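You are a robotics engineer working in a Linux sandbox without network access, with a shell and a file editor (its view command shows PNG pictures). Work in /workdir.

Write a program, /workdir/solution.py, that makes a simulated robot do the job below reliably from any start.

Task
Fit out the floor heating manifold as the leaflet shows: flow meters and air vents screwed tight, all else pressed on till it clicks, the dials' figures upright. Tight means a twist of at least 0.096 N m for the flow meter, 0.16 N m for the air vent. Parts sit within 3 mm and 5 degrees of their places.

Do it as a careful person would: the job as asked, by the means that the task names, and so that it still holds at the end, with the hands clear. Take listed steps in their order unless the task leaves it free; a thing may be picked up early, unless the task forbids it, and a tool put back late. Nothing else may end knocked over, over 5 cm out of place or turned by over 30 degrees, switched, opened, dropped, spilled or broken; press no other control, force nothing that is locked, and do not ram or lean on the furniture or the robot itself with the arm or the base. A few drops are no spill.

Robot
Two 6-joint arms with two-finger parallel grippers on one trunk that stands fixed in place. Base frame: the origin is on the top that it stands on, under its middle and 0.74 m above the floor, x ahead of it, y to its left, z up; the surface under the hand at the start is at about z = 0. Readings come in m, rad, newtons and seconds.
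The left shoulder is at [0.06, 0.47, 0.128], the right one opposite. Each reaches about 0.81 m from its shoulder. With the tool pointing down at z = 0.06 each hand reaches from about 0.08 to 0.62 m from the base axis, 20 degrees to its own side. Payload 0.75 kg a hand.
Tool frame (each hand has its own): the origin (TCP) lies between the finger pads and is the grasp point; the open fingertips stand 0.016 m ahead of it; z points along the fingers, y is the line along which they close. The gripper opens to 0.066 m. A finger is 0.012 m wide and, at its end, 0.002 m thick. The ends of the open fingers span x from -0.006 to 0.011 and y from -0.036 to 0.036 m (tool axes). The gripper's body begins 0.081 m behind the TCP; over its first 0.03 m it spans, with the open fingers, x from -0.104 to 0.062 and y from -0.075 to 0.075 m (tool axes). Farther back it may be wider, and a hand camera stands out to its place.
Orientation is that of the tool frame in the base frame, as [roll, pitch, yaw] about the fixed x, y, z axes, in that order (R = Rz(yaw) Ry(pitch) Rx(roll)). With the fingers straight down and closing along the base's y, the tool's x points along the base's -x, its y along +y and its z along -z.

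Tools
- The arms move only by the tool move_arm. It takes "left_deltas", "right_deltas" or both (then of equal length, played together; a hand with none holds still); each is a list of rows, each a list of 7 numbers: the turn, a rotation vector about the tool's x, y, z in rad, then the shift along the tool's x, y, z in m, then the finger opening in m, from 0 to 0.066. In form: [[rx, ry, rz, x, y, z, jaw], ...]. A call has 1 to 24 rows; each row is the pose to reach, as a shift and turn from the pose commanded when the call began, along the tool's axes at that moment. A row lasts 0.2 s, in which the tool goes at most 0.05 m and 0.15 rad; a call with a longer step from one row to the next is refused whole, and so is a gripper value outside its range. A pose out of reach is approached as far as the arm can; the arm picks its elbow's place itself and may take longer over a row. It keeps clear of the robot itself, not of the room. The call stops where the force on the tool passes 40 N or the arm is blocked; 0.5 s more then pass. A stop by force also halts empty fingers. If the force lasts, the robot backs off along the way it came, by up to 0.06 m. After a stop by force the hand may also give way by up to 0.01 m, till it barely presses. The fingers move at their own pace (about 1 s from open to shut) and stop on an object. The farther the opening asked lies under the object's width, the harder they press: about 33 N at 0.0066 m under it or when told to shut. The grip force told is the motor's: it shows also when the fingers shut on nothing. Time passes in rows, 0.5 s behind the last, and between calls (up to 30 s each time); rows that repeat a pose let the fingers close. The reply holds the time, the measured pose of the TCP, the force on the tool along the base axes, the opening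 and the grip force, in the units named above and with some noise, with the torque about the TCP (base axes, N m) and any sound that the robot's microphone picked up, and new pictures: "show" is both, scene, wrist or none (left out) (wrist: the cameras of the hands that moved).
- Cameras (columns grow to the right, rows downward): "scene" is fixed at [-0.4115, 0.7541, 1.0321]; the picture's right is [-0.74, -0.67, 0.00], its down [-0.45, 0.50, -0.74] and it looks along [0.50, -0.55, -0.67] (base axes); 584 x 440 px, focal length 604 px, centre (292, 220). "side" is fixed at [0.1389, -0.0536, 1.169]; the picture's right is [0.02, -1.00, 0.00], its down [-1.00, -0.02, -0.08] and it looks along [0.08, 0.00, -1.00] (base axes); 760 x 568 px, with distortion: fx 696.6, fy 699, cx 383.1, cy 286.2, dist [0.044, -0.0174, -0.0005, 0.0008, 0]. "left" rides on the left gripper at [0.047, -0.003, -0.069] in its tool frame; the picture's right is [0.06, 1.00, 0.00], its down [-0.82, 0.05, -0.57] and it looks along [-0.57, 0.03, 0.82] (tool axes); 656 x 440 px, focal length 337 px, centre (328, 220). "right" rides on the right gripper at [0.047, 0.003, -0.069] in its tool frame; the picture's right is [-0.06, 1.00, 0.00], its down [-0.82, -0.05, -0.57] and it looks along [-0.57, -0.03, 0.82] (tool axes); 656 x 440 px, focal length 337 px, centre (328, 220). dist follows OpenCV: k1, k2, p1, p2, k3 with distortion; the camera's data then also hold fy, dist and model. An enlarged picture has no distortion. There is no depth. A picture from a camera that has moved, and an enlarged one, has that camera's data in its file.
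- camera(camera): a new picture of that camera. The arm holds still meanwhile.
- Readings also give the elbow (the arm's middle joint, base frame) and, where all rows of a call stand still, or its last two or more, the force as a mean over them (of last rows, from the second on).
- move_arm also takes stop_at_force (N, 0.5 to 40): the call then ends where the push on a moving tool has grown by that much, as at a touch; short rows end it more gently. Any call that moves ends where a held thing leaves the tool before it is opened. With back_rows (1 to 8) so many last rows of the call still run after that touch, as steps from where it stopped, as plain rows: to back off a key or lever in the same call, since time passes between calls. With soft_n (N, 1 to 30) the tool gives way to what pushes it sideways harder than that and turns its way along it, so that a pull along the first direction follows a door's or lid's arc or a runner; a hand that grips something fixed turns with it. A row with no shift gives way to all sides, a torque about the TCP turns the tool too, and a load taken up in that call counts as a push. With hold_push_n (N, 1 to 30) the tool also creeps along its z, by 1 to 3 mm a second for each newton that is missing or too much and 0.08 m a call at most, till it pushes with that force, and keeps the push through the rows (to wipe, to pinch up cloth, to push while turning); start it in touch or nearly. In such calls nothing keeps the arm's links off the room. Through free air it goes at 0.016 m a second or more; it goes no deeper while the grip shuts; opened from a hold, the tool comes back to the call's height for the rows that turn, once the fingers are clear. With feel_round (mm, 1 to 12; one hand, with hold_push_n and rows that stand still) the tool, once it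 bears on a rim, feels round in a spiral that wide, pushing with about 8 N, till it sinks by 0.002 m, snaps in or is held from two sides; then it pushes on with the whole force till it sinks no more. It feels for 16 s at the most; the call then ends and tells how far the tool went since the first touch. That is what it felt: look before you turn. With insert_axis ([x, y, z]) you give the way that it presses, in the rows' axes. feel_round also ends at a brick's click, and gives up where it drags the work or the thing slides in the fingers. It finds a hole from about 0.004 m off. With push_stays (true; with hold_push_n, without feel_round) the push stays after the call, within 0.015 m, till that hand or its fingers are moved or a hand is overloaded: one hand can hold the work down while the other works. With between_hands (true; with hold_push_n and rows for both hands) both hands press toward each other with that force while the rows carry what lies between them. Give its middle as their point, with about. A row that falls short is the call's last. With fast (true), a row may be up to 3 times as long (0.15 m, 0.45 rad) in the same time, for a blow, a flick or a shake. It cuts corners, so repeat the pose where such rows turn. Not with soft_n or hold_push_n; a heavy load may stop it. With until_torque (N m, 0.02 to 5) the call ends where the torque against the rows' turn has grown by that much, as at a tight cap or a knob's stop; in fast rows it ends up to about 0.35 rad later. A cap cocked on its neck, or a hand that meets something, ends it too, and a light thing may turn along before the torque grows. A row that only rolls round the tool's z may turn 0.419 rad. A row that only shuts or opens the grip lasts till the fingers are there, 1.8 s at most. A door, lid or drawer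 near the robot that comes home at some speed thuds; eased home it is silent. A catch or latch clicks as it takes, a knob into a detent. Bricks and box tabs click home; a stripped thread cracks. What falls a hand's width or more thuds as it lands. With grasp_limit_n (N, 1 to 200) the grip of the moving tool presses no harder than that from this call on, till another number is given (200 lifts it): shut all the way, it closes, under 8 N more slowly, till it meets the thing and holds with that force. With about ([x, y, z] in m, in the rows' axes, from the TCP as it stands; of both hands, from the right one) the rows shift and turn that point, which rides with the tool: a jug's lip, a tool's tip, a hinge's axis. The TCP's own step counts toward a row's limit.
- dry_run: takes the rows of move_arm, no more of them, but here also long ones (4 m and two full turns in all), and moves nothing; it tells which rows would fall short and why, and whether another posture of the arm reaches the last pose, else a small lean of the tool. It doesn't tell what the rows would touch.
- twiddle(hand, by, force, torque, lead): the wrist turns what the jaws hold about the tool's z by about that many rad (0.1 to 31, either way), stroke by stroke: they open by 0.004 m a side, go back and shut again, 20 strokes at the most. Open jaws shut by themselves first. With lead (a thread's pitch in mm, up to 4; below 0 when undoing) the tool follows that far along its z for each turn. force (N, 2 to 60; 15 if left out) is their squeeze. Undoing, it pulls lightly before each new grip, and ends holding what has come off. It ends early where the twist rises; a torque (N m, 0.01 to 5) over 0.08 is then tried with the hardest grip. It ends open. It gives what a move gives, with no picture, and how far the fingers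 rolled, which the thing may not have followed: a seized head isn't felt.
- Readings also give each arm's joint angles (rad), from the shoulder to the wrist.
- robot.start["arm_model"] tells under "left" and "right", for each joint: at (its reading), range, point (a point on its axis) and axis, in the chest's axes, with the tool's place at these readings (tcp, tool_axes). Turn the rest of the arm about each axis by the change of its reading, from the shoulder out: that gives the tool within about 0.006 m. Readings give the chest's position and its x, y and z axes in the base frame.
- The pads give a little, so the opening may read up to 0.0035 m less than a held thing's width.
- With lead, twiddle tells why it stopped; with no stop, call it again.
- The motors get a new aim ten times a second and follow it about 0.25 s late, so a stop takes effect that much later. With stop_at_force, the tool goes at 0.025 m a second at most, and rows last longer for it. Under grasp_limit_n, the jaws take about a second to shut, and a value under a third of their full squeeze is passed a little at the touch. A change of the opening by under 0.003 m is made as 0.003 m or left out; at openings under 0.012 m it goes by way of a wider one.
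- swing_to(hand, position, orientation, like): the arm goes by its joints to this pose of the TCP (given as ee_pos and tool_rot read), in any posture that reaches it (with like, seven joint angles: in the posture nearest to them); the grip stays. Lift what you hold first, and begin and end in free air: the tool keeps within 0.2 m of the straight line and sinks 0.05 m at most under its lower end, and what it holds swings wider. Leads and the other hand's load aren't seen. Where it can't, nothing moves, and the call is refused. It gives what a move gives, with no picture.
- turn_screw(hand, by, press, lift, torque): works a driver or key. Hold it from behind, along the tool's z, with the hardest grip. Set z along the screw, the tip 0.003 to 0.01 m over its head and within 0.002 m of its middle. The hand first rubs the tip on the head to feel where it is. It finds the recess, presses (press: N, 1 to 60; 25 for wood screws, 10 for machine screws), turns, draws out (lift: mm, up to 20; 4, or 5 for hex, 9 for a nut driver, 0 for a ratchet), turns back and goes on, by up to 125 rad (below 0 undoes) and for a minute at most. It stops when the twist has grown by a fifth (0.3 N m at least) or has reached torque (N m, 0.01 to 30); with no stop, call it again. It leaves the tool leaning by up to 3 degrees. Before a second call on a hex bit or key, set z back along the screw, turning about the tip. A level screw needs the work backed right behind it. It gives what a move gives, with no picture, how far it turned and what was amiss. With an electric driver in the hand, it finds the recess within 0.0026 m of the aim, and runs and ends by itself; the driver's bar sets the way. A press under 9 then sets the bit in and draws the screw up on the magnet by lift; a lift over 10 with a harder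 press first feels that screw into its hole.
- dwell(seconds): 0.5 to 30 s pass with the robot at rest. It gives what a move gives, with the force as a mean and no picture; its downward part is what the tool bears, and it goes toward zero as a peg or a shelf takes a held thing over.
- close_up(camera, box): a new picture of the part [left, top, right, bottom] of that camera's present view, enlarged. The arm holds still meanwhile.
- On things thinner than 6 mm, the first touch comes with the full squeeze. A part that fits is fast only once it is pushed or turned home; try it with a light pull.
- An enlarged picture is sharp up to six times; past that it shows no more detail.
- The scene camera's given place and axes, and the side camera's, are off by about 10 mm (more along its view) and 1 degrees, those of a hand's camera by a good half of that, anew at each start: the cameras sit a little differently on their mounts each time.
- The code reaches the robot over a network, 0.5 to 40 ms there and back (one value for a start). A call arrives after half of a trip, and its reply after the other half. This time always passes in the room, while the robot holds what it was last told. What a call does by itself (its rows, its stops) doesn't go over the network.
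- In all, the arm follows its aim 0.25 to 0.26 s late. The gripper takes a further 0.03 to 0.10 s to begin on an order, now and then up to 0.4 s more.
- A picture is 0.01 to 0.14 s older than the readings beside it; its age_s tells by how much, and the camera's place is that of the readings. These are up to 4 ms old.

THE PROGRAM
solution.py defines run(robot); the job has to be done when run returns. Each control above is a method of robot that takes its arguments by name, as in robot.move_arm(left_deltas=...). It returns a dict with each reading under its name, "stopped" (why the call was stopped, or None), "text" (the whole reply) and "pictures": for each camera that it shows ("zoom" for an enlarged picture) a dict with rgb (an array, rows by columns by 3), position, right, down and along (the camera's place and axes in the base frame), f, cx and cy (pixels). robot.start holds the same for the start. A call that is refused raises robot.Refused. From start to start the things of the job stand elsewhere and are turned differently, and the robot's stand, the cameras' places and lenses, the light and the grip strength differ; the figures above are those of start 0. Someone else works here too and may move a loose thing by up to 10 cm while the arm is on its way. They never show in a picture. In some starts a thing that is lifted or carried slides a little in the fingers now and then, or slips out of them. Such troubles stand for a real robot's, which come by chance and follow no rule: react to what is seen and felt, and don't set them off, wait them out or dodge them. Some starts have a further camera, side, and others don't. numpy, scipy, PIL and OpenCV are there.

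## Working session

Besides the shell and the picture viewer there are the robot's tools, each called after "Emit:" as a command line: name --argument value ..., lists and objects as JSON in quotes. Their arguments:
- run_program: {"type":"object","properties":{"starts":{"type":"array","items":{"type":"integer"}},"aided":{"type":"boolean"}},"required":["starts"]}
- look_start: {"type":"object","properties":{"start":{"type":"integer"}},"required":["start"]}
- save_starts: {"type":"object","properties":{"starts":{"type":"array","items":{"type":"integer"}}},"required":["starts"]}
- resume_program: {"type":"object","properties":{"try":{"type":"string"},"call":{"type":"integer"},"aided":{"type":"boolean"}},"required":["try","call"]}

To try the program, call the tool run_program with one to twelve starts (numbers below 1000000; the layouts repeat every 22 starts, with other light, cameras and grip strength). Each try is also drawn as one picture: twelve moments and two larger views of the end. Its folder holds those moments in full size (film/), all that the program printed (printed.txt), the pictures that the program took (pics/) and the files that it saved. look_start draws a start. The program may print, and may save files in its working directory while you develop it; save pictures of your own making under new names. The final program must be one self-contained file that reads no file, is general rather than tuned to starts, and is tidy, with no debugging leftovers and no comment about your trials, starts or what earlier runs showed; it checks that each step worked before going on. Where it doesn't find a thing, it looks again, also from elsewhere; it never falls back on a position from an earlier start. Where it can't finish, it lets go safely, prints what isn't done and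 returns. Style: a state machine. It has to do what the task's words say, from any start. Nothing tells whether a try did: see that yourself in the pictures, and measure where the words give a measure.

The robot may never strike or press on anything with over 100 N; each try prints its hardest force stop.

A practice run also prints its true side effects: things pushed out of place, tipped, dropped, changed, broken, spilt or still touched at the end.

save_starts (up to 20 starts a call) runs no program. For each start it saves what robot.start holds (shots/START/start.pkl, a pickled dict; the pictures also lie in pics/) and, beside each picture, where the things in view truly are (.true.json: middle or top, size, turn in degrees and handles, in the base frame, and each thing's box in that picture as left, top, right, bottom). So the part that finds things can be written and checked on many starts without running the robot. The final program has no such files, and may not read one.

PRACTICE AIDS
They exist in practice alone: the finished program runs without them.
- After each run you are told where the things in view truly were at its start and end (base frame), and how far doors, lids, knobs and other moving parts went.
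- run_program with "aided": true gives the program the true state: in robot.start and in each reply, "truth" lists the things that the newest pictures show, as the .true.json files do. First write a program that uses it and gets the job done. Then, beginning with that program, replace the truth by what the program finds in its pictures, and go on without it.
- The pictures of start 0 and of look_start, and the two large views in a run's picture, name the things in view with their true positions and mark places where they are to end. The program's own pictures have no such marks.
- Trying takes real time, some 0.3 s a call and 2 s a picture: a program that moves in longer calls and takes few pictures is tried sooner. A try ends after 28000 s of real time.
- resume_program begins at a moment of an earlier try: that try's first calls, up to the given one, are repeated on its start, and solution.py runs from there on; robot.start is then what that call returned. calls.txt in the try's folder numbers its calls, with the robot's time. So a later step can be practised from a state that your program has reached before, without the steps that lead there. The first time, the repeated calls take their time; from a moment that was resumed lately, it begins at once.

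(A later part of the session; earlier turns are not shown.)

View /workdir/v/a.png

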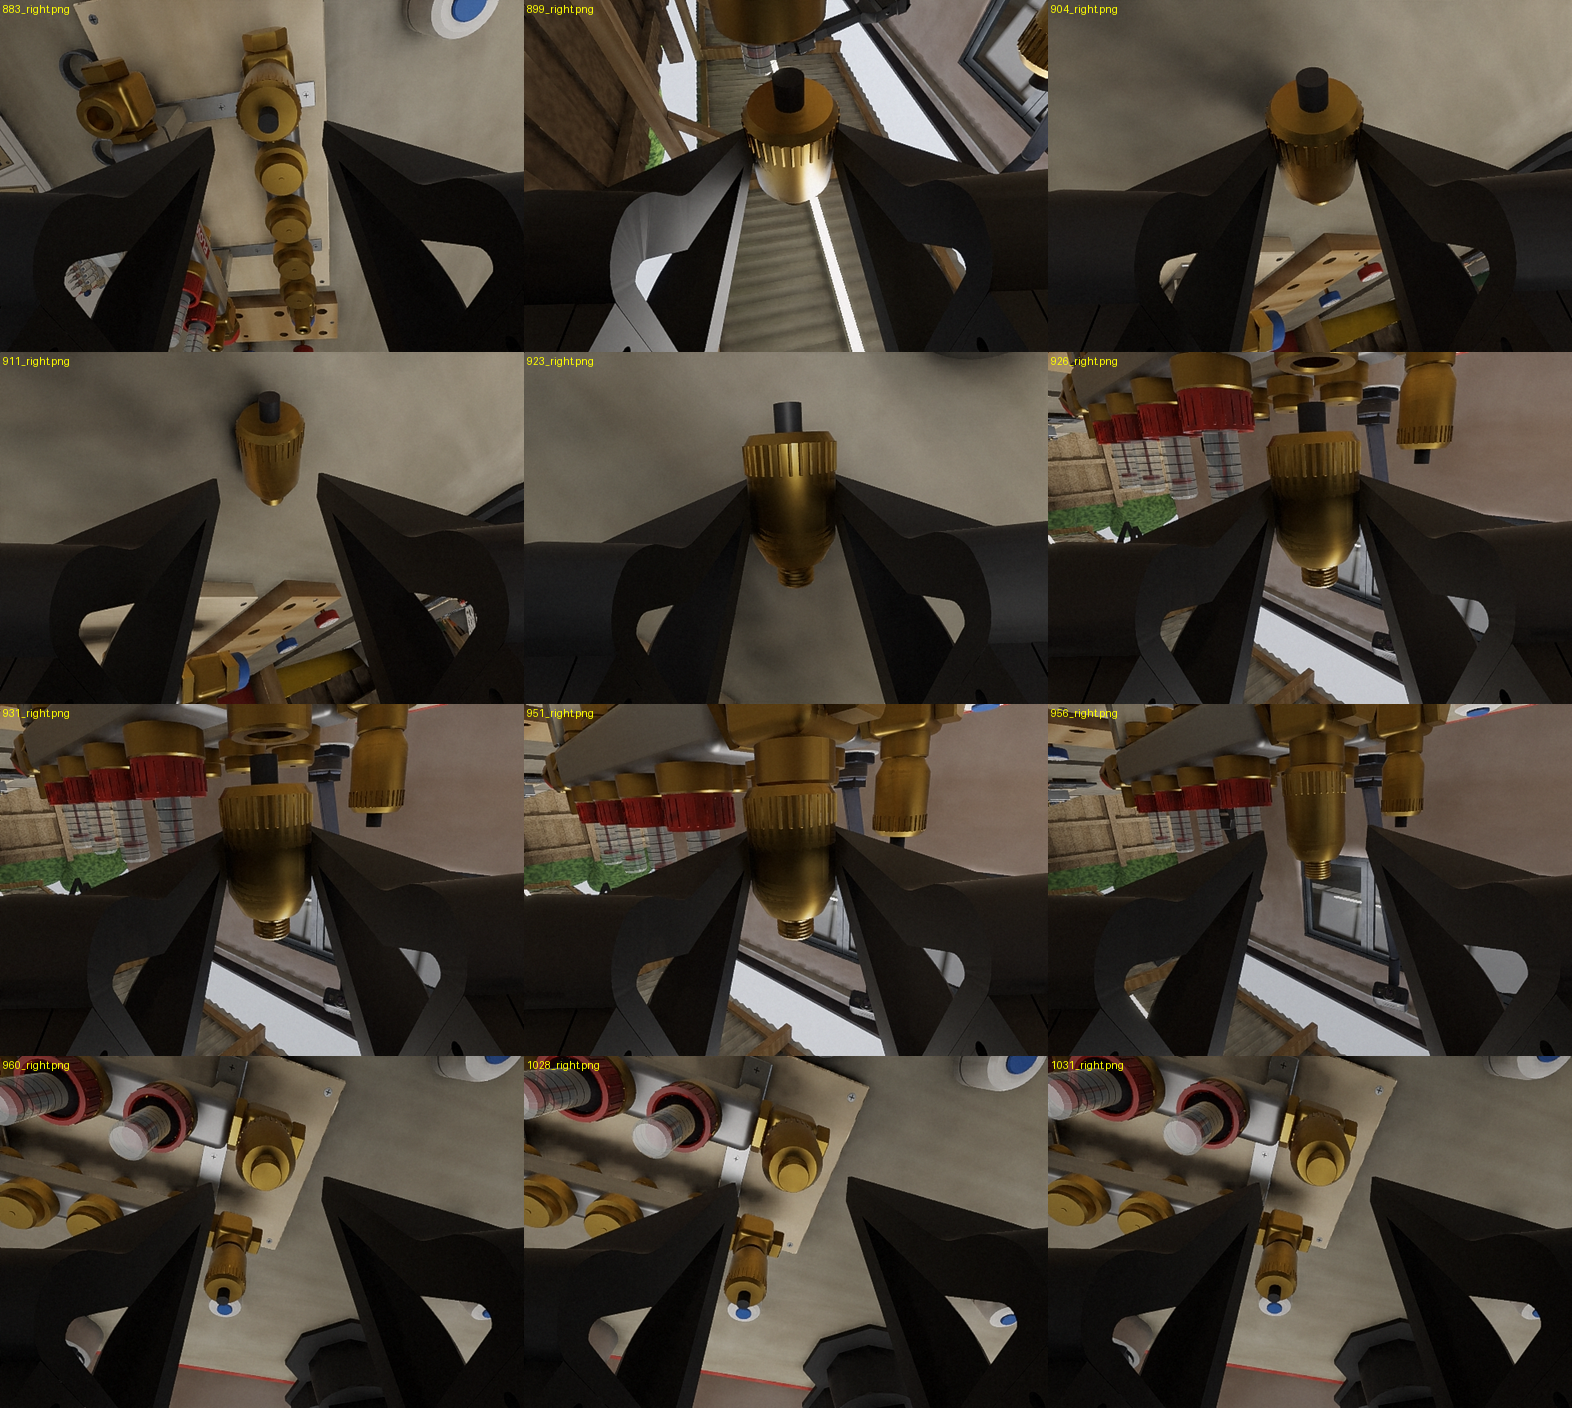

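View /workdir/v/b.png

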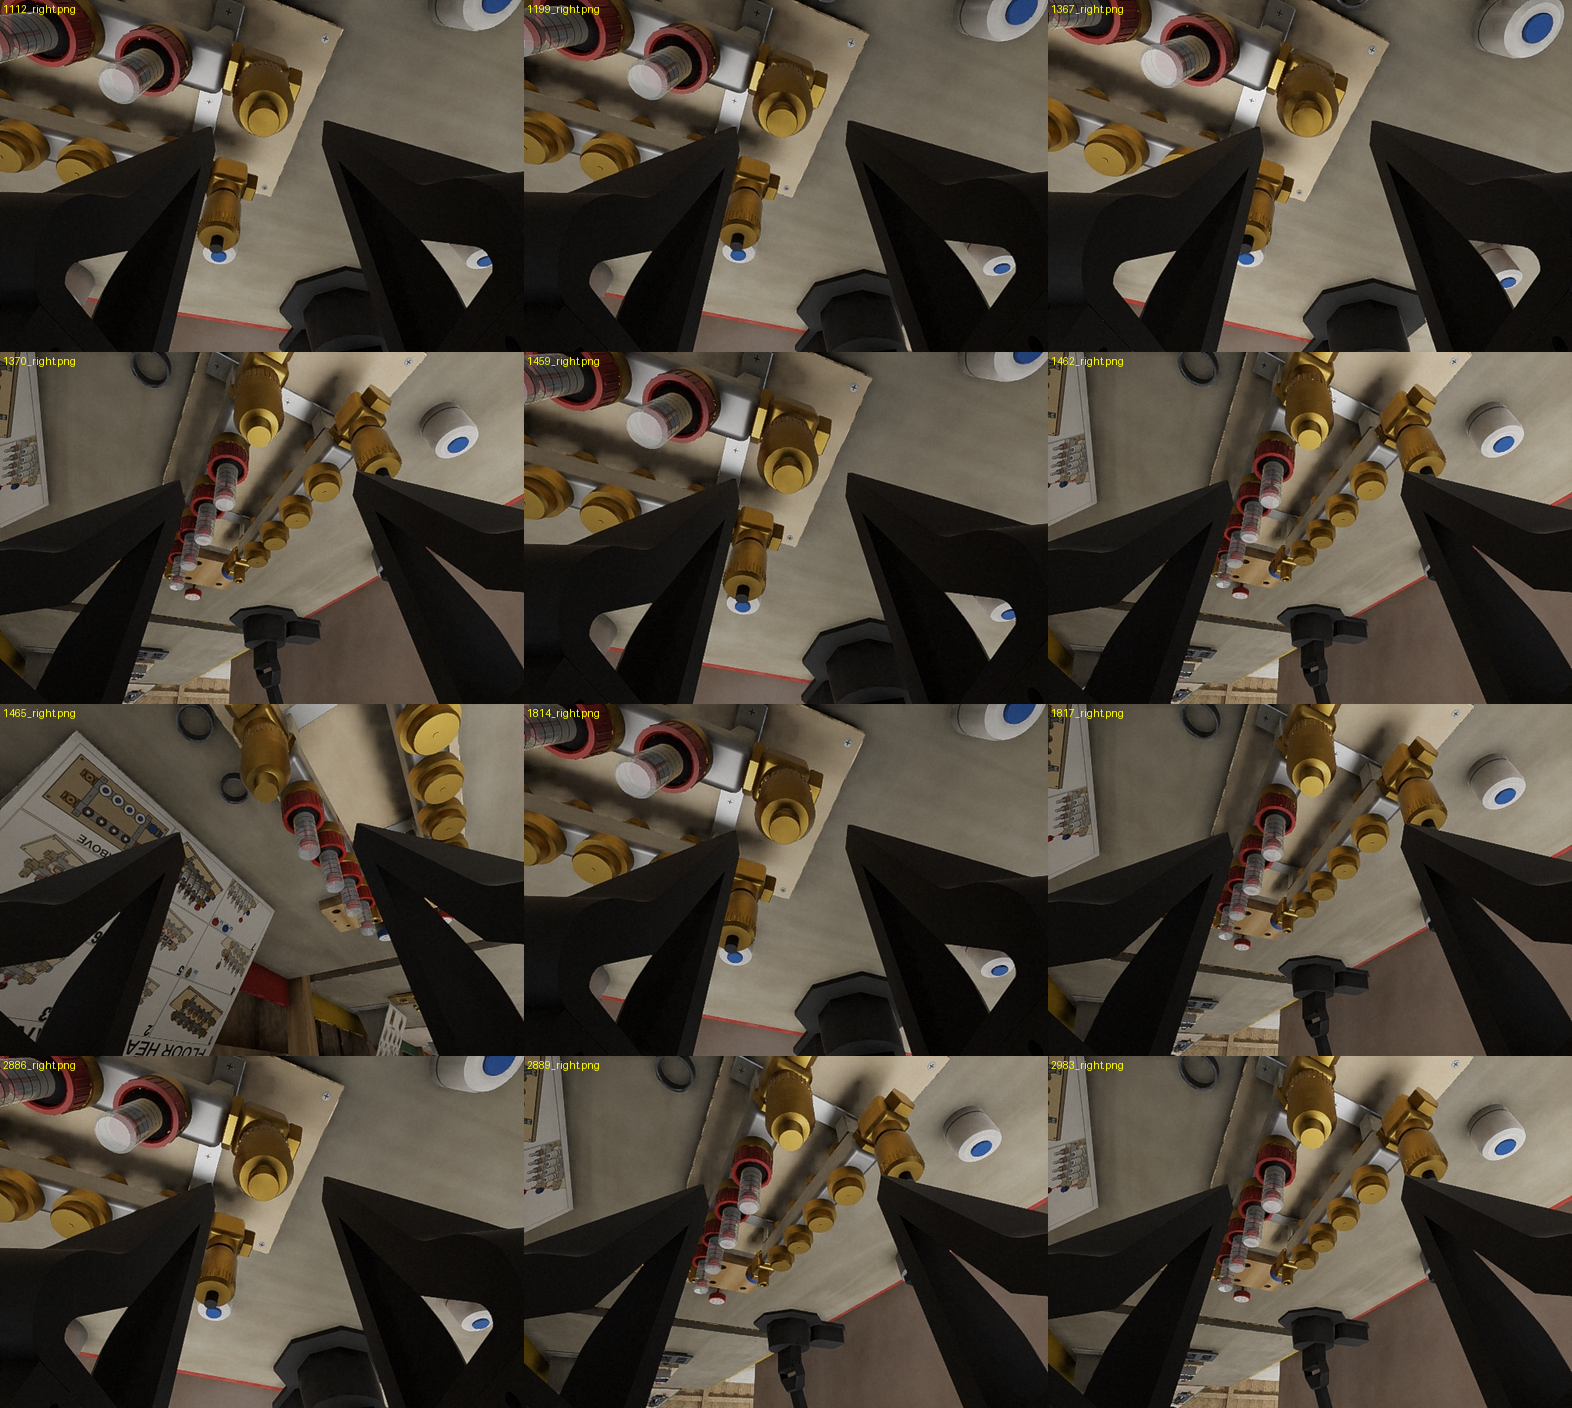

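```bash
cd /workdir && cat src/d_xfind.py src/c_parts.py
```

```text
# ---------------------------------------------------------------- finding loose parts

# For each material, the mean and the spread of red over green, blue over green and brightness,
# all as logarithms and against the colour of the table ("bright").
COLOURS = np.array([
    [(-0.03, 0.07, -1.10), (0.055, 0.07, 0.38)],
    [(0.80, -0.06, -0.90), (0.24, 0.12, 0.50)],
    [(-0.45, 0.50, -0.30), (0.18, 0.18, 0.45)],
    [(0.20, -0.65, -0.45), (0.12, 0.22, 0.50)],
    [(-0.03, 0.085, 0.15), (0.04, 0.035, 0.30)],
    [(0.08, -0.17, 0.15), (0.055, 0.08, 0.25)],
    [(0.00, -0.01, -0.10), (0.025, 0.025, 0.28)]], np.float32)
DARK, WHITE, WOOD, TABLE = map(MATERIALS.index, ("dark", "white", "wood", "bright"))
MIRRORED = 0.3  # how well the table's colour passes for a white side, which mirrors it
TOPS = ((0.0, None), (BOARD_TOP * MM, Solids(BENCH_SOLIDS[:1])), (BLOCK_TOP * MM, Solids(BENCH_SOLIDS[1:2])))


def well_seen(points, eye):
    distance = norm(points - eye)
    return (distance < 0.5) & (eye[2] - points[..., 2] > 0.5 * distance)


def best_of(parts):
    return max(filter(None, parts), key=lambda part: part.merit, default=None)


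class Finder:
    """Finds loose parts in one view: by their colours first, and then by their edges."""

    def __init__(self, view, standing, on_table):
        """standing: the solids that are no loose parts. on_table(points): whether they lie where parts can be."""
        self.view, self.eye, self.standing = view, view.camera.p, Solids(standing)
        hand = view.hidden.copy()
        for hull in self.standing.hulls()[2:] + BENCH_CAPS:
            view.hide(hull, 3)
        self.blocked = view.hidden > 0
        for hull in self.standing.hulls()[:2]:
            view.hide(hull, 1)
        bare, view.hidden = view.hidden == 0, hand
        pixels = np.stack(np.meshgrid(*map(np.arange, view.size)), -1)[::4, ::4]
        points = view.on_level(pixels, 0)
        ground = cv2.resize((on_table(points) & well_seen(points, self.eye)).astype(np.uint8), view.size) > 0
        smooth = cv2.GaussianBlur(view.rgb.astype(np.float32), (0, 0), 0.8)
        table = bare & ground if (bare & ground).sum() > 5000 else hand == 0
        logs = np.log((smooth + 8) / (np.median(smooth[table][::7], 0) + 8))
        colour = logs @ np.float32([[1, 0, 1 / 3], [-1, -1, 1 / 3], [0, 1, 1 / 3]])
        odds = np.array([(1 + (((colour - mean) / spread) ** 2).sum(2) / 6) ** -4.5 / spread.prod() ** 0.7
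                         for mean, spread in COLOURS])
        self.odds = odds / odds.sum(0)
        self.odds[DARK] += self.odds[WHITE] * np.clip(0.7 - 4 * colour[..., 2], 0, 1)  # gloss on black
        self.odds[WHITE] += MIRRORED * self.odds[TABLE]
        self.foreign = self.odds[WOOD] + self.odds[TABLE] < 0.3
        self.seeds = self.foreign & ground & ~self.blocked

    def edges_of(self, kind):
        return self.standing.past(kind.shape, self.eye)

    def colour_match(self, part):
        """The share of the part that is in sight, and the share of that which has the part's colours."""
        points, materials, areas = part.kind.shape.seen_dots(part.pose, self.eye)
        pixels = self.view.project(points)
        seen = self.view.shows(pixels) & ~self.standing.covers(points, self.eye)
        odds = self.view.at(self.odds.transpose(1, 2, 0), pixels)[np.arange(len(points)), materials]
        return (areas * seen).sum() / (areas.sum() + 1e-9), (areas * seen * odds).sum() / ((areas * seen).sum() + 1e-9)

    def dropped(self, part, level):
        """The part slid along the line of sight till it lies on this level."""
        ray = part.middle - self.eye
        return Part(part.kind, part.pose.shifted(ray * (level - part.lowest) / ray[2]))

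    def refine(self, part, least_in_sight=0.35):
        """The part moved onto its edges, or None where it is not seen."""
        tips = part.propped or part.on_edge
        tipping = unit(np.cross(Z, part.pose.axis)) * tips
        spread = np.c_[np.diag([0.02, 0.02, 0.12, 4 * MM, 4 * MM, 1.5 * MM]), np.r_[0.1 * tipping, 0, 0, 0]]
        fit = self.view.fit(self.edges_of(part.kind), part.pose, part.middle, spread, (6, 6, 3) if tips else (6, 3))
        found = Part(part.kind, fit.pose)
        in_sight, match = self.colour_match(found)
        if in_sight < least_in_sight or match < 0.5 or fit.share < 0.45 or match + fit.share < 1.2:
            return None
        spin = part.pose.twist_to(fit.pose)[:3]
        pose = part.pose.turned(spin @ tipping * tipping, part.middle).turned(spin[2] * Z, part.middle)
        found = self.dropped(Part(part.kind, pose.shifted(found.middle - part.middle)), part.lowest)
        found.doubt = norm(found.middle - self.eye) ** 2 * 0.05 / in_sight ** 2
        needs_prop = part.propped and not (part.kind in DIALS or found.on_edge)
        if needs_prop and not -5 * MM < self.room_round(found) < 4 * MM:
            return None
        found.merit = match * fit.share * in_sight ** 0.3 * found.likelihood
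        return found

    def room_round(self, part):
        return self.standing.gaps(part.pose(part.kind.shape.dots[0][::3])).min()

    def again(self, part):
        """The part, if it is still about where it was."""
        reach = (10 * MM + part.doubt) * self.view.f / norm(part.middle - self.eye)
        found = [self.refine(part)]
        if not found[0] or found[0].merit < 0.6:
            for points, pixels in self.view.search(self.edges_of(part.kind)(part.pose), reach, keep=2):
                before, after = (self.view.on_level(where.mean(0), part.middle[2])
                                 for where in (self.view.project(points), pixels))
                found.append(self.refine(Part(part.kind, part.pose.shifted(after - before))))
        return best_of(found)

    def outline(self, part, margin):
        """The pixels that a part covers, and so many more round it."""
        corners = cv2.convexHull(self.view.project(part.pose(part.kind.shape.hull)).round().astype(np.int32))
        mask = cv2.fillConvexPoly(np.zeros(self.seeds.shape, np.uint8), corners, 1)
        return cv2.dilate(mask, np.ones((2 * margin + 1,) * 2)) > 0

    def claim(self, part):
        """Takes the part's pixels out of the search."""
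        self.blocked |= self.outline(part, 0)
        self.seeds &= ~self.outline(part, 3)

    def credible(self, part):
        """Whether a find is good enough. A short part on its side has to stand out, as it is like any stripe."""
        if part.kind in (METER, VENT) or part.tilt < 0.1:
            return part.merit > 0.42
        round_it = self.outline(part, 10) & ~self.outline(part, 3) & (self.view.hidden == 0)
        return part.merit * (1 - self.foreign[round_it].sum() / (round_it.sum() + 1)) > 0.42

    def guesses(self, seed, kinds):
        """The kinds and poses that best explain the colours round a pixel."""
        view, margin = self.view, 200
        evidence = np.where(self.blocked, 0, 1.7 * self.odds[:WOOD] - 0.7 + 0.5 * self.odds[WOOD])
        evidence = np.pad(evidence, ((0, 0), (margin, margin), (margin, margin)))
        steps = np.arange(-27, 28, 3) * MM
        shifts = np.array([(x, y, 0) for x in steps for y in steps if math.hypot(x, y) < 28 * MM])
        odds, guesses = self.odds[:WOOD, seed[1], seed[0]], []
        for kind in kinds:
            if odds[kind.shape.dots[2]].max() < 0.5 * odds.max():
                continue
            for tilt in kind.rests:
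                middle = view.on_level(seed, kind.at_rest(Z, tilt, 0).middle[2])
                slides = np.rint(view.project(middle + shifts) - view.project(middle)).astype(int)
                best = (0, kind, None)
                for bearing in np.arange(0, 180 if kind.two_way else 360, 18 if tilt % 180 else 360) * DEG:
                    pose = kind.at_rest(middle, tilt, bearing).pose
                    points, materials, areas = kind.shape.seen_dots(pose, self.eye, 2)
                    pixels = np.rint(view.project(points)).astype(int) + slides[:, None] + margin
                    pixels = np.clip(pixels, 0, view.size + 2 * margin - 1)
                    scores = evidence[materials, pixels[..., 1], pixels[..., 0]] @ areas
                    if scores.max() > best[0]:
                        best = (scores.max(), kind, pose.shifted(shifts[scores.argmax()]))
                guesses.append(best)
        guesses.sort(key=lambda guess: -guess[0])
        return [Part(kind, pose) for score, kind, pose in guesses[:4] if score > max(3, 0.55 * guesses[0][0])]

    def lies(self, part):
        """The ways for a part to lie that seem much the same to the camera: on any top, or propped on its edge."""
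        for level, top in TOPS:
            there = self.dropped(part, level)
            carried = top is None or top.gaps(there.middle[None] * (1, 1, 0)).min() < 0
            if carried and self.room_round(there) > -6 * MM:
                yield there
        if part.kind in (METER, VENT) and part.tilt > 1 and self.room_round(part) < -2 * MM:
            tipping = unit(np.cross(Z, part.pose.axis))
            for angle in np.outer(np.arange(8, 37, 4), (-1, 1)).ravel() * DEG:
                there = self.dropped(Part(part.kind, part.pose.turned(angle * tipping, part.middle)), 0)
                if self.room_round(there) > -2 * MM:
                    yield there
                    break

    def new_parts(self, kinds):
        """The parts of these kinds among the pixels not yet claimed."""
        parts, (count, patches) = [], cv2.connectedComponents(self.seeds.astype(np.uint8))
        promise = np.ones(count)
        for _ in range(24):
            thick = cv2.GaussianBlur(self.seeds.astype(np.float32), (0, 0), 3) * self.seeds
            if thick.max() < 0.4:
                break
            row, column = np.unravel_index((thick * (thick >= 0.4) * promise[patches]).argmax(), thick.shape)
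            seed = np.array([column, row])
            guesses = self.guesses(seed, kinds)
            found = best_of(self.refine(there, 0.5) for guess in guesses for there in self.lies(guess))
            found = found if found and self.credible(found) else None
            if found:
                parts.append(found)
                self.claim(found)
            else:
                promise[patches[row, column]] *= 0.6
            radius = (4 if found else 14) * MM * self.view.f / norm(self.view.on_level(seed, 0.02) - self.eye)
            self.seeds &= cv2.circle(np.ones(thick.shape, np.uint8), seed.tolist(), int(radius) + 1, 0, -1) > 0
        return parts


def find_leaflet(views):
    """The leaflet's pose, as the one at which its border is most clearly brighter inside than outside."""
    def votes(poses):
        total = np.zeros(len(poses))
        sides = [np.array([pose(LEAFLET_BORDER.point + side * LEAFLET_BORDER.out) for pose in poses])
                 for side in (-gap, gap)]
        for view in views:
            hand = view.hidden.copy()
            for hull in BENCH.hulls():
                view.hide(hull, 2)
            inside, outside = (view.project(side) for side in sides)
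            grey = cv2.GaussianBlur(view.smooth[..., 2], (0, 0), 1.0)
            step = np.clip(view.at(grey, inside) - view.at(grey, outside), -0.12, 0.12) - 0.03
            total += (step * view.shows(inside) * view.shows(outside)).sum(1)
            view.hidden = hand
        return total

    best, span = np.array([0.24, 0, 0]), np.array([0.09, 0.1, 10 * DEG])
    for counts, gap in (((21, 23, 11), 7 * MM), ((9, 9, 9), 3 * MM)):
        grid = np.stack(np.meshgrid(*map(np.linspace, best - span, best + span, counts)), -1).reshape(-1, 3)
        scores = votes([Pose([x, y, 0], about_z(angle)) for x, y, angle in grid])
        best, span = grid[scores.argmax()], 2.4 * span / (np.array(counts) - 1)
    return Pose([*best[:2], 0], about_z(best[2]))


FACE_PIXEL, FACE_HALF = 0.25 * MM, 66


def dial_print():
    """The print on a dial's face: ticks, needle, figures and unit."""
    face = np.zeros((2 * FACE_HALF + 1,) * 2, np.uint8)

    def pixel(radius, degrees):
        return FACE_HALF + radius * MM / FACE_PIXEL * np.array([math.sin(degrees * DEG), -math.cos(degrees * DEG)])

    for degrees, inner, outer in [(degrees, 13.5, 15.8) for degrees in range(-120, 121, 15)] + [(-84, -2.5, 13.5)]:
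        ends = (np.rint(16 * pixel(radius, degrees)).astype(int).tolist() for radius in (inner, outer))
        cv2.line(face, *ends, 200, 1, cv2.LINE_AA, 4)
    for degrees, text in zip(range(-120, 181, 60), ("0", "20", "40", "60", "80", "C")):
        font = (cv2.FONT_HERSHEY_SIMPLEX, 0.8 if len(text) == 1 else 0.5)
        (width, height), _ = cv2.getTextSize(text, *font, 1)
        corner = np.rint(pixel(10.3, degrees) + (1 - width / 2, height / 2 - 1)).astype(int).tolist()
        cv2.putText(face, text, corner, *font, 255, 3 - len(text), cv2.LINE_AA)
    return cv2.GaussianBlur(face.astype(np.float32), (0, 0), 1.6)


DIAL_PRINT = dial_print()


def read_dial(view, pose):
    """A dial's pose, turned about its axis till its x is the top of its figures, or None if they are not clear."""
    steps = np.arange(FACE_HALF + 8, -FACE_HALF - 9, -1) * FACE_PIXEL
    pixels = view.project(pose(np.stack(np.meshgrid(steps, steps, RED_DIAL.shape.top, indexing="ij"), -1)[:, :, 0]))
    grey = np.log(cv2.remap(view.smooth[..., 1], pixels.astype(np.float32), None, cv2.INTER_LINEAR) + 0.02)
    ink = cv2.morphologyEx(grey, cv2.MORPH_BLACKHAT, cv2.getStructuringElement(cv2.MORPH_ELLIPSE, (9, 9)))
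    ink *= view.shows(pixels) & (np.hypot(steps[:, None], steps) < 16.8 * MM)
    ink = cv2.GaussianBlur(np.minimum(ink, np.percentile(ink, 98)), (0, 0), 1.0)

    def match(degrees):
        turned = cv2.warpAffine(DIAL_PRINT, cv2.getRotationMatrix2D((FACE_HALF,) * 2, degrees, 1), DIAL_PRINT.shape)
        return cv2.matchTemplate(ink, turned, cv2.TM_CCOEFF_NORMED).max()

    coarse = np.arange(0.0, 360, 3)
    scores = np.array([match(degrees) for degrees in coarse])
    best = coarse[scores.argmax()]
    rival = scores[np.abs(wrap((coarse - best) * DEG)) > 20 * DEG].max()
    if scores.max() < rival + 0.12:
        return None
    return pose @ Pose(R=about_z(max(best + np.arange(-2, 2.1, 0.25), key=match) * DEG))


# ---------------------------------------------------------------- the loose parts

DOWN = np.diag([-1.0, 1.0, -1.0])
JAW_OPEN, PLAY = 66 * MM, 8 * MM


@dataclass(eq=False)
class Grip:
    pose: Pose  # of the tool in the part's frame
    width: float

    @property
    def opening(self):
        return min(self.width + PLAY, JAW_OPEN)

    def tool(self, pose, spin):
        return pose @ Pose(R=about_z(spin)) @ self.pose


@dataclass(eq=False)
class Kind:
    name: str
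    shape: Lathe
    rests: tuple   # the tilts of its axis at which it can lie on a top, in degrees
    count: int
    body: tuple    # cylinders that hold it: radius, bottom and top in mm
    grips: list    # the best first
    rough: list    # further grips, only to get it out of a tight place
    two_way: bool = False  # whether it is the same upside down

    @property
    def width(self):
        return self.grips[0].width

    def at_rest(self, middle, tilt, bearing):
        """The part lying on the table at this tilt (degrees), with its middle over this point."""
        part = Part(self, Pose(R=about_z(bearing) @ about_y(tilt * DEG)))
        return Part(self, part.pose.shifted(np.r_[(middle - part.middle)[:2], -part.lowest]))


@dataclass(eq=False)
class Part:
    kind: Kind
    pose: Pose
    doubt: float = 0.0  # how far off the pose may be
    merit: float = 1.0  # how well it fitted the picture
    read: bool = False  # for a dial: whether the pose's x is known to be the top of its figures

    @property
    def middle(self):
        return self.pose(self.kind.shape.middle)

    @property
    def tilt(self):
        return angle_between(self.pose.axis, Z)

    @property
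    def lowest(self):
        shape = self.kind.shape
        return self.pose.p[2] + (shape.z * np.cos(self.tilt) - shape.r * np.sin(self.tilt)).min()

    @property
    def on_seat(self):
        return self.lowest > 0.07

    @property
    def propped(self):
        return np.abs(np.array(self.kind.rests) * DEG - self.tilt).min() > 0.5 * DEG

    @property
    def on_edge(self):
        """Whether it leans on its rim and its tip, as dials and vents can, at a tilt that varies."""
        return self.kind in DIALS and 0.1 < self.tilt < 1.2 or self.kind is VENT and self.tilt > 2

    @property
    def likelihood(self):
        """Parts seldom lie otherwise than in their first way, or elsewhere than on the table."""
        return 0.85 ** (int(abs(self.tilt - self.kind.rests[0] * DEG) > DEG) + int(self.lowest > 5 * MM))

    @property
    def solids(self):
        return placed([post(0, 0, *sizes) for sizes in self.kind.body], self.pose)


def grips(width, *rows, cants=(0,), offsets=(0,)):
    """Each row gives a height on the part's axis (mm), the tool's lean to either side about its
    closing line (degrees), and how far beyond the TCP that point lies between the fingers (mm).
    A cant tilts the closing line itself (degrees), an offset shifts the tool along it (mm)."""
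    return [Grip(Pose(height * MM * Z, DOWN @ turn(cant * DEG * X) @ about_y(side * lean * DEG))
                 @ Pose(np.array([-2, offset, -depth]) * MM), width * MM)
            for cant in cants for offset in offsets for height, lean, depth in rows
            for side in ((-1, 1) if lean % 180 else (1,))]


def rim_grips(width, top):
    """Shallow grips on the upper rim of a flat part."""
    return [grip for cant in (0, 10, -10, 20, -20) for lean in (0, 10, 22, 35, 48)
            for grip in grips(width, (top - 4.5 - width / 2 * math.sin(abs(cant) * DEG), lean, 16), cants=(cant,))]


END_TO_END = grips(62, (31, 0, 11), (31, 0, 13), cants=(90, -90))
FINGERTIPS = grips(0, (5, 0, 16), (6, 15, 16), (7.5, 35, 16), cants=(0, 15, -15))  # to push with, over a point of a top


def dial(colour):
    shape = Lathe((0, 0, "brass"), (3, 0, "brass"), (4, 2.3, "brass"), (4, 19.7, colour), (18.3, 19.7, colour),
                  (20, 21.3, colour), (20, 35, colour), (17.9, 35, "white"), (0, 35, None))
    return Kind(f"{colour} dial", shape, (0, 52, 90, 180), 1, ((4, 0, 20), (20, 20, 35)),
                grips(40, (28, 0, 6), (28, 15, 6), (28, 30, 6), (28, 45, 6), (28, 65, 6), (28, 135, 15), (28, 180, 12)),
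                rim_grips(40, 35))


METER = Kind("flow meter",
             Lathe((0, 0, "brass"), (7.1, 0, "brass", "wood"), (7.8, 1, "brass"), (7.8, 10, "dark"), (11.8, 10, "dark"),
                   (11.8, 22, "dark"), (8, 26, "white"), (8, 60, "white"), (6.5, 62, "white"), (0, 62, None)),
             (95.5, 0), 4, ((8, 0, 9), (12, 9, 24), (8, 24, 62)),
             grips(16, (39, 60, 11), (39, 72, 10.5), (39, 50, 11.5), (39, 85, 9.5), (40, 40, 12), (39, 110, 10.5),
                   (42, 0, 5), (42, 25, 6)),
             grips(16, *itertools.product((36, 52), (90, 70, 110, 50, 130), (12,)), offsets=(0, 2.5, -2.5))
             + END_TO_END)
VENT = Kind("air vent",
            Lathe((0, 0, "brass"), (6.2, 0, "brass", "wood"), (6.9, 1, "brass"), (6.9, 10, "brass"), (11, 10, "brass"),
                  (15, 18, "brass"), (15, 38, "brass"), (15.15, 50, "brass"), (13, 53, "brass"), (4.5, 53, "dark"),
                  (4.5, 62, "dark"), (0, 62, None)),
            (89.5, 0, 132), 2, ((7, 0, 9), (15.3, 11, 53), (4.5, 53, 62)),
            grips(30, (34, 60, 7), (34, 72, 7), (34, 50, 7), (34, 85, 7), (35, 40, 7), (34, 60, 11), (34, 75, 11),
                  (34, 110, 9), (35, 0, 5), (35, 25, 6)),
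            grips(14, (1.5, 100, 11), (2, 115, 11), (2, 130, 11)) + END_TO_END
            + grips(9, (61, 80, 12), (60.5, 65, 12), (60, 50, 12), offsets=(0, 2.5, -2.5)))
COLLAR = Kind("locking collar",
              Lathe((12.7, 0, "red"), (16.2, 0, "red"), (16.2, 16, "red"), (12.7, 16, "red"), (12.7, 0, None)),
              (0, 90), 4, ((16.5, 0, 16),),
              grips(33, (3.2, 0, 16), (4.8, 15, 16), (6.2, 30, 16), (7, 42, 16), (8, 60, 10), (8, 90, 8)),
              rim_grips(33, 16), two_way=True)
RING = Kind("adapter ring",
            Lathe((15.4, 0, "dark"), (17.9, 0, "dark"), (17.9, 12, "dark"), (15.4, 12, "dark"), (15.4, 0, None)),
            (0, 90), 4, ((18, 0, 12),),
            grips(36, (3.2, 0, 16), (5, 15, 16), (6.5, 30, 16), (6, 50, 11), (6, 90, 8)),
            rim_grips(36, 12), two_way=True)
ACTUATOR = Kind("valve actuator",
                Lathe((0, 9, "white"), (18, 9, "white"), (18, 0, "white"), (22.1, 0, "white"), (22.1, 11, "dark"),
                      (22.1, 13, "white"), (22.1, 42, "white"), (17, 48, "white"), (10, 48, "blue"), (10, 50.5, "blue"),
                      (9, 51.5, "blue"), (0, 51.5, None)),
                (0, 90, 180), 4, ((22, 0, 46), (12, 46, 52)),
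                grips(44, (30, 0, 6), (30, 15, 6), (30, 30, 6), (30, 45, 6), (28, 62, 4), (26, 135, 6)),
                rim_grips(44, 40) + grips(44, *itertools.product((22,), (90, 70, 110, 160), (11,))))
DIALS = RED_DIAL, BLUE_DIAL = dial("red"), dial("blue")
KINDS = (METER, VENT, COLLAR, RING, ACTUATOR, RED_DIAL, BLUE_DIAL)
```

```bash
cd /workdir && cat src/d_view.py src/b_shapes.py
```

```text
# ---------------------------------------------------------------- pictures

@dataclass
class Fit:
    pose: Pose
    information: np.ndarray  # on a twist about the pivot, from the picture alone
    share: float             # of the edge points in view that were found
    count: int               # of the edge points in view

    @property
    def worth(self):
        return self.share * self.count ** 0.4


class View:
    """A picture, the pose of its camera (right, down, along) and the pixels that the hand hides."""

    def __init__(self, picture, camera):
        self.rgb = picture["rgb"]
        self.f, self.centre = picture["f"], np.array([picture["cx"], picture["cy"]]) - 0.5
        self.camera, self.anchored = camera, False
        self.hidden = np.zeros(self.rgb.shape[:2], np.uint8)
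        self.size = np.array(self.rgb.shape[1::-1])
        level = max(float(np.median(self.rgb[::8, ::8].max(2))), 60.0)
        self.smooth = cv2.GaussianBlur(self.rgb.astype(np.float32) / level, (0, 0), 0.7)

    def project(self, points):
        local = self.camera.inv(points)
        return local[..., :2] / np.maximum(local[..., 2:], 1e-3) * self.f + self.centre

    def rays(self, pixels):
        flat = (np.asarray(pixels, float) - self.centre) / self.f
        return np.concatenate([flat, np.ones_like(flat[..., :1])], -1) @ self.camera.R.T

    def on_level(self, pixels, height):
        rays = self.rays(pixels)
        return self.camera.p + rays * (height - self.camera.p[2]) / np.minimum(rays[..., 2:], -1e-3)

    def hide(self, points, margin=3):
        """Marks the hull of these points as hidden."""
        depth = self.camera.inv(points)[:, 2] - 0.02
        ahead, behind = depth > 0, depth <= 0
        if not ahead.any():
            return
        share = (depth[ahead, None] / (depth[ahead, None] - depth[behind]))[..., None]
        cuts = points[ahead, None] + share * (points[behind] - points[ahead, None])
        hull = cv2.convexHull(self.project(np.r_[points[ahead], cuts.reshape(-1, 3)]).round().astype(np.int32))
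        cv2.fillConvexPoly(self.hidden, hull, 1)
        cv2.polylines(self.hidden, [hull], True, 1, 2 * margin)

    def shows(self, pixels, border=2):
        inside = ((pixels >= border) & (pixels <= self.size - 1 - border)).all(-1)
        return inside & (self.at(self.hidden, pixels) == 0)

    def at(self, image, pixels):
        index = np.clip(np.rint(pixels), 0, self.size - 1).astype(int)
        return image[index[..., 1], index[..., 0]]

    def trace(self, edges):
        """The edge points in view, their pixels and their outward normals in the picture."""
        pixels = self.project(edges.point)
        keep = self.shows(pixels)
        edges, pixels = edges[keep], pixels[keep]
        along = unit(self.project(edges.point + 1e-4 * edges.along) - pixels)
        normals = np.c_[along[:, 1], -along[:, 0]]
        outward = ((self.project(edges.point + 1e-4 * edges.out) - pixels) * normals).sum(1)
        return edges, pixels, normals * np.where(outward < 0, -1, 1)[:, None]

    def crossings(self, pixels, normals, material, reach):
        """Offsets along each normal at which the material seems to end, and their strengths."""
        offsets = np.arange(-reach - 2, reach + 3)
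        sideways = np.c_[normals[:, 1], -normals[:, 0]]
        line = pixels[:, None] + offsets[None, :, None] * normals[:, None]
        values = 0
        for side in (-1.2, 0, 1.2):
            where = (line + side * sideways[:, None]).astype(np.float32)
            values = values + cv2.remap(self.smooth, where, None, cv2.INTER_LINEAR, borderMode=cv2.BORDER_REPLICATE)
        values = np.einsum("ijk,ik->ij", values, MIX[material]) / 3
        slope = (values[:, 2:] - values[:, :-2]) / 2
        left, middle, right = slope[:, :-2], slope[:, 1:-1], slope[:, 2:]
        peak = (middle > left) & (middle >= right) & (middle > 0.008) & self.shows(line[:, 2:-2], 1)
        fine = 0.5 * (left - right) / np.minimum(left - 2 * middle + right, -1e-9)
        strength = np.where(peak, middle ** 2 / (middle ** 2 + 0.03 ** 2), 0)
        best = np.argsort(-strength, 1)[:, :4]
        return np.take_along_axis(offsets[2:-2] + np.clip(fine, -1, 1), best, 1), np.take_along_axis(strength, best, 1)

    def fit(self, edges_at, pose, pivot, spread, reaches=(8, 3)):
        """Moves a model onto its edges in the picture.

        edges_at(pose) gives the model's edges. The columns of spread are the twists
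        about the pivot by which the pose may be off, one standard deviation each.
        """
        start, state = pose, np.zeros(spread.shape[1])
        for reach in reaches:
            edges, pixels, normals = self.trace(edges_at(pose))
            if len(edges) < 12:
                return Fit(pose, np.zeros((6, 6)), 0.0, len(edges))
            offsets, strengths = self.crossings(pixels, normals, edges.material, reach)
            local = self.camera.inv(edges.point)
            pull = np.c_[normals, -(normals * local[:, :2]).sum(1) / local[:, 2]] * (self.f / local[:, 2:])
            pull = pull @ self.camera.R.T
            slopes = np.c_[np.cross(edges.point - pivot - (spread @ state)[3:], pull), pull]
            rows, base = slopes @ spread, state
            for width in np.geomspace(reach * 0.6, max(0.8, reach * 0.15), 8):
                miss = offsets - (rows @ (state - base))[:, None]
                odds = strengths * np.exp(-0.5 * (miss / width) ** 2)
                odds = odds / (odds.sum(1, keepdims=True) + 0.15)
                weight, trust = odds.sum(1), 0.25 / width ** 2
                normal = trust * (rows.T * weight) @ rows + np.eye(len(state))
                state = state + np.linalg.solve(normal, trust * rows.T @ (odds * miss).sum(1) - state)
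            pose = start.twisted(spread @ state, pivot)
        found = (np.minimum(2 * strengths, 1) * (np.abs(miss) < 1.3)).max(1)
        return Fit(pose, trust * (slopes.T * weight) @ slopes, float(found.mean()), len(edges))

    def search(self, edges, reach, turns=(0,), scales=(1,), shrink=2, keep=3):
        """The best slides of a model across the picture, as (pixels before, pixels after) of its edge points."""
        edges, pixels, normals = self.trace(edges)
        if len(edges) < 12:
            return []
        pick = np.linspace(0, len(edges) - 1, min(len(edges), 250)).astype(int)
        edges, pixels, normals = edges[pick], pixels[pick], normals[pick]
        small = cv2.resize(self.smooth, None, fx=1 / shrink, fy=1 / shrink, interpolation=cv2.INTER_AREA)
        free = cv2.resize(self.hidden, small.shape[1::-1], interpolation=cv2.INTER_NEAREST) == 0
        span = int(np.ceil(reach / shrink))
        sectors = np.rint(np.arctan2(normals[:, 1], normals[:, 0]) / (np.pi / 6)).astype(int) % 12
        maps = {}
        for material in set(edges.material):
            mixed = small @ MIX[material]
            du, dv = (cv2.Sobel(mixed, cv2.CV_32F, *order, scale=1 / 8) for order in ((1, 0), (0, 1)))
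            for sector in set(sectors[edges.material == material]):
                c, s, _ = heading(sector * np.pi / 6)
                slope = np.maximum(c * du + s * dv - np.abs(c * dv - s * du), 0)
                value = np.where(free, slope / (slope + 0.03), 0.15).astype(np.float32)
                maps[material, sector] = np.pad(cv2.GaussianBlur(value, (0, 0), 1.0), span, constant_values=0.15)
        middle, results = pixels.mean(0), []
        for angle in turns:
            for scale in scales:
                moved = middle + scale * (pixels - middle) @ turn(angle * Z)[:2, :2].T
                cells = np.clip((moved + 0.5) // shrink, 0, np.array(small.shape[1::-1]) - 1).astype(int)
                total = sum(maps[m, s][v:v + 2 * span + 1, u:u + 2 * span + 1]
                            for m, s, (u, v) in zip(edges.material, sectors, cells))
                peaks = np.argwhere(total == cv2.dilate(total, np.ones((7, 7))))
                results += [(total[v, u], moved + (np.array([u, v]) - span) * shrink) for v, u in peaks]
        results.sort(key=lambda result: -result[0])
        chosen = []
        for _, after in results[:60]:
            if len(chosen) < keep and all(norm(after - other).mean() > 2.5 * shrink for other in chosen):
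                chosen.append(after)
        return [(edges.point, after) for after in chosen]

    def locate(self, edges_at, pose, pivot, spread, reach, **options):
        """Like fit, for a model that may be up to reach pixels off."""
        best = Fit(pose, np.zeros((6, 6)), 0.0, 0)
        for points, pixels in self.search(edges_at(pose), reach, **options):
            state = np.zeros(spread.shape[1])
            for _ in range(3):
                images = [self.project(Pose().twisted(spread @ (state + nudge), pivot)(points)).ravel()
                          for nudge in np.r_[[0 * state], 0.01 * np.eye(len(state))]]
                rows = (np.array(images[1:]) - images[0]).T / 0.01
                trust = 2.0 / len(points)
                state = state + np.linalg.solve(trust * rows.T @ rows + np.eye(len(state)),
                                                trust * rows.T @ (pixels.ravel() - images[0]) - state)
            shift = spread @ state
            result = self.fit(edges_at, pose.twisted(shift, pivot), pivot + shift[3:], spread, (10, 5, 3))
            best = max(best, result, key=lambda fit: fit.worth)
        return best


# ---------------------------------------------------------------- shapes and their edges

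# For each material, a mix of red, green and blue that rises where the material ends.
# An edge between two materials is read in the mix of the one listed first.
MIXES = {
    "dark": (1.0, 0.0, -0.6),
    "red": (-0.2, 1.0, 0.0),
    "blue": (1.0, 0.0, -0.3),
    "brass": (-0.22, 0.0, 1.0),
    "white": (0.5, 0.0, -1.0),
    "wood": (-0.8, 0.0, 0.8),
    "bright": (-0.5, -0.5, 0.0),
}
MATERIALS = list(MIXES)
MIX = np.array(list(MIXES.values()), np.float32)
DOT_SPACING = 3 * MM


@dataclass
class Edges:
    """Points on edges, each with its direction, the way out of its material and that material."""
    point: np.ndarray
    along: np.ndarray
    out: np.ndarray
    material: np.ndarray

    def __len__(self):
        return len(self.point)

    def __getitem__(self, keep):
        return Edges(self.point[keep], self.along[keep], self.out[keep], self.material[keep])

    def placed(self, pose):
        return Edges(pose(self.point), self.along @ pose.R.T, self.out @ pose.R.T, self.material)

    @staticmethod
    def of(point, along, out, material):
        point, along, out = np.broadcast_arrays(point, along, out)
        return Edges(point, along, out, np.full(len(point), MATERIALS.index(material)))

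    @staticmethod
    def join(pieces):
        if not pieces:
            return Edges.of(np.zeros((0, 3)), X, Y, "dark")
        return Edges(*(np.concatenate([getattr(piece, name) for piece in pieces])
                       for name in ("point", "along", "out", "material")))


class Lathe:
    """A turned shape round the z axis.

    The profile runs up the outside and down the inside. Each of its rows is
    radius and height in mm, and the material from there to the next row. A fourth
    entry names the mix in which to read an outline at that row, if not its material's.
    """

    def __init__(self, *profile, step=1.5 * MM):
        self.r, self.z = np.array([row[:2] for row in profile], float).T * MM
        self.skin = [row[2] for row in profile[:-1]]
        self.outline = [row[3] if len(row) > 3 else None for row in profile]
        self.run = unit(np.c_[np.diff(self.r), np.diff(self.z)])
        self.normal = np.c_[self.run[:, 1], -self.run[:, 0]]
        self.radius, self.bottom, self.top = self.r.max(), self.z.min(), self.z.max()
        self.middle, self.step = (self.bottom + self.top) / 2 * Z, step
        self.closed = profile[0][:2] == profile[-1][:2]
        self.hull = np.array([r * heading(k * np.pi / 6) + z * Z for k in range(12) for r, z in zip(self.r, self.z)])

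    def dots(self):
        """Points spread evenly over the surface, their normals and their materials."""
        lengths = np.hypot(np.diff(self.r), np.diff(self.z))
        dots = []
        for band, length in enumerate(lengths):
            count = int(np.pi * (self.r[band] + self.r[band + 1]) * length / DOT_SPACING ** 2)
            for k in range(count):
                radial, run = heading(2.4 * k), (0.1 + 0.8 * (k + 0.5) / count) * length * self.run[band]
                point = (self.r[band] + run[0]) * radial + (self.z[band] + run[1]) * Z
                normal = self.normal[band, 0] * radial + self.normal[band, 1] * Z
                dots.append((point, normal, MATERIALS.index(self.skin[band])))
        return [np.array(column) for column in zip(*dots)]

    def seen_dots(self, pose, eye, every=1):
        """The dots that an eye sees, their materials and how squarely each of them faces it."""
        (points, normals, materials), eye = (column[::every] for column in self.dots), pose.inv(eye)
        facing = (unit(eye - points) * normals).sum(1)
        keep = facing > 0.25
        keep[keep] = ~self.covers(points[keep], eye)
        return pose(points[keep]), materials[keep], facing[keep]

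    def covers(self, points, eye):
        """Whether the shape lies between each point and the eye."""
        ray = unit(eye - points)[:, None, :]
        start = points[:, None, :]
        r0, z0, dr, dz = self.r[:-1], self.z[:-1], np.diff(self.r), np.diff(self.z) + 1e-6
        slope = dr / dz
        level, rise = r0 + slope * (start[..., 2] - z0), slope * ray[..., 2]
        a = (ray[..., :2] ** 2).sum(-1) - rise ** 2 + 1e-12
        b = (ray[..., :2] * start[..., :2]).sum(-1) - level * rise
        square = b * b - a * ((start[..., :2] ** 2).sum(-1) - level ** 2)
        root = np.sqrt(np.maximum(square, 0))
        hit = np.zeros(a.shape, bool)
        for reach in ((root - b) / a, (-root - b) / a):
            share = (start[..., 2] + reach * ray[..., 2] - z0) / dz
            hit |= (square > 0) & (reach > 0.6 * MM) & (share >= 0) & (share <= 1)
        return hit.any(1)

    def rim(self, before, after, eye, step):
        """The edge between two bands of the profile, where it is an outline or a change of material."""
        r, z = self.r[after], self.z[after]
        angles = np.linspace(0, 2 * np.pi, max(10, int(2 * np.pi * r / step)), endpoint=False)
        radial = np.c_[np.cos(angles), np.sin(angles), 0 * angles]
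        point, along = r * radial + z * Z, np.cross(Z, radial)
        bands = (before, after)
        normals = [self.normal[k, 0] * radial + self.normal[k, 1] * Z for k in bands]
        facing = [((eye - point) * n).sum(1) > 0 for n in normals]
        skins = [self.skin[k] for k in bands]
        found = []
        if self.normal[before] @ self.run[after] < 0:
            for k in (0, 1):
                if skins[k]:
                    outline = Edges.of(point, along, normals[0] + normals[1], self.outline[after] or skins[k])
                    found.append(outline[facing[k] & ~facing[1 - k]])
        if skins[0] != skins[1]:
            k = min((0, 1), key=lambda i: MATERIALS.index(skins[i]) if skins[i] else len(MATERIALS))
            out = (self.run[bands[k], 0] * radial + self.run[bands[k], 1] * Z) * (1 - 2 * k)
            found.append(Edges.of(point, along, out, skins[k])[facing[0] & facing[1]])
        return found

    def flanks(self, band, eye, step):
        """The two lines along which the eye's rays graze a band of the profile."""
        nr, nz = self.normal[band]
        length = np.hypot(np.diff(self.r)[band], np.diff(self.z)[band])
        if nr < 0.05 or length < 1.5 * MM or not self.skin[band]:
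            return []
        cosine = (nr * self.r[band] + nz * (self.z[band] - eye[2])) / (nr * norm(eye[:2]) + 1e-9)
        if abs(cosine) >= 1:
            return []
        count = int(np.ceil(length / step))
        distance = ((np.arange(count) + 0.5) / count * length)[:, None]
        found = []
        for side in (-1, 1):
            radial = heading(np.arctan2(eye[1], eye[0]) + side * np.arccos(cosine))
            along = self.run[band, 0] * radial + self.run[band, 1] * Z
            start = self.r[band] * radial + self.z[band] * Z
            found.append(Edges.of(start + distance * along, along, nr * radial + nz * Z, self.skin[band]))
        return found

    def edges(self, pose, eye, step=None):
        """The edges that an eye sees of the shape at this pose."""
        eye, step = pose.inv(eye), step or self.step
        found = []
        for band in range(len(self.skin)):
            if band or self.closed:
                found += self.rim(band - 1, band, eye, step)
            found += self.flanks(band, eye, step)
        found = Edges.join(found)
        lifted = found.point + 0.1 * MM * unit(found.out)
        return found[~self.covers(lifted, eye)].placed(pose)


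def box(x0, x1, y0, y1, z0, z1):
    """A solid from sizes in mm: the pose of its middle, its half sizes, and whether it is round."""
    low, high = np.array([x0, y0, z0]) * MM, np.array([x1, y1, z1]) * MM
    return Pose((low + high) / 2), (high - low) / 2, False


def post(x, y, radius, z0, z1):
    return *box(x - radius, x + radius, y - radius, y + radius, z0, z1)[:2], True


def placed(solids, pose):
    return [(pose @ middle, half, is_round) for middle, half, is_round in solids]


class Solids:
    """Boxes and cylinders, to test lines of sight and clearances against."""

    def __init__(self, solids):
        self.middle = np.array([solid[0].p for solid in solids])[:, None]
        self.axes = np.array([solid[0].R for solid in solids])
        self.half = np.array([solid[1] for solid in solids])[:, None]
        self.round = np.array([solid[2] for solid in solids])[:, None]

    def hulls(self):
        """For each solid, points whose convex hull it is."""
        corners = np.array([(x, y, z) for x in (-1, 1) for y in (-1, 1) for z in (-1, 1)])
        rims = np.array([heading(k * np.pi / 6) + z * Z for k in range(12) for z in (-1, 1)])
        return [(rims if is_round else corners) * half @ axes.T + middle
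                for middle, axes, half, is_round in zip(self.middle, self.axes, self.half, self.round)]

    def covers(self, points, eye):
        """Whether a solid lies between each point and the eye."""
        ray = unit(eye - points)
        start, ray = (points + 1.5 * MM * ray - self.middle) @ self.axes, ray @ self.axes + 1e-9
        near, far = (-self.half - start) / ray, (self.half - start) / ray
        enter, leave = np.minimum(near, far).max(2), np.maximum(near, far).min(2)
        a, b = (ray[..., :2] ** 2).sum(2), (ray[..., :2] * start[..., :2]).sum(2)
        square = b * b - a * ((start[..., :2] ** 2).sum(2) - (self.half[..., 0] - 0.4 * MM) ** 2)
        root = np.sqrt(np.maximum(square, 0))
        enter = np.where(self.round, np.maximum(enter, (-root - b) / a), enter)
        leave = np.where(self.round, np.minimum(leave, (root - b) / a), leave)
        return ((leave > np.maximum(enter, 0)) & (enter < norm(eye - points))).any(0)

    def past(self, shape, eye):
        """For a shape at any pose, the edges that an eye sees of it past these solids."""
        def edges_at(pose):
            edges = shape.edges(pose, eye)
            return edges[~self.covers(edges.point, eye)]
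        return edges_at

    def gaps(self, points, chosen=slice(None)):
        x, y, z = np.abs((points - self.middle[chosen]) @ self.axes[chosen]).transpose(2, 0, 1)
        half, is_round = self.half[chosen], self.round[chosen]
        x, y = np.where(is_round, np.sqrt(x * x + y * y), x), np.where(is_round, 0, y)
        x, y, z = x - half[..., 0], y - half[..., 1], z - half[..., 2]
        outside = np.sqrt(np.maximum(x, 0) ** 2 + np.maximum(y, 0) ** 2 + np.maximum(z, 0) ** 2)
        return outside + np.minimum(np.maximum(np.maximum(x, y), z), 0)

    def clearance(self, points, radii, enough):
        """The least gap between these balls and the solids, or enough if it is more than that."""
        middle = points.mean(0)
        near = self.gaps(middle[None])[:, 0] < (norm(points - middle) + radii).max() + enough
        return (self.gaps(points, near) - radii).min(initial=enough)


def rectangle_edges(centre, u, v, material, step):
    """The border of the rectangle with this centre and these half sides."""
    pieces = []
    for along, out in ((u, v), (u, -v), (v, u), (v, -u)):
        count = max(2, int(2 * norm(along) / step))
        share = (np.arange(count)[:, None] + 0.5) / count * 2 - 1
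        pieces.append(Edges.of(centre + out + share * along, unit(along), unit(out), material))
    return Edges.join(pieces)
```

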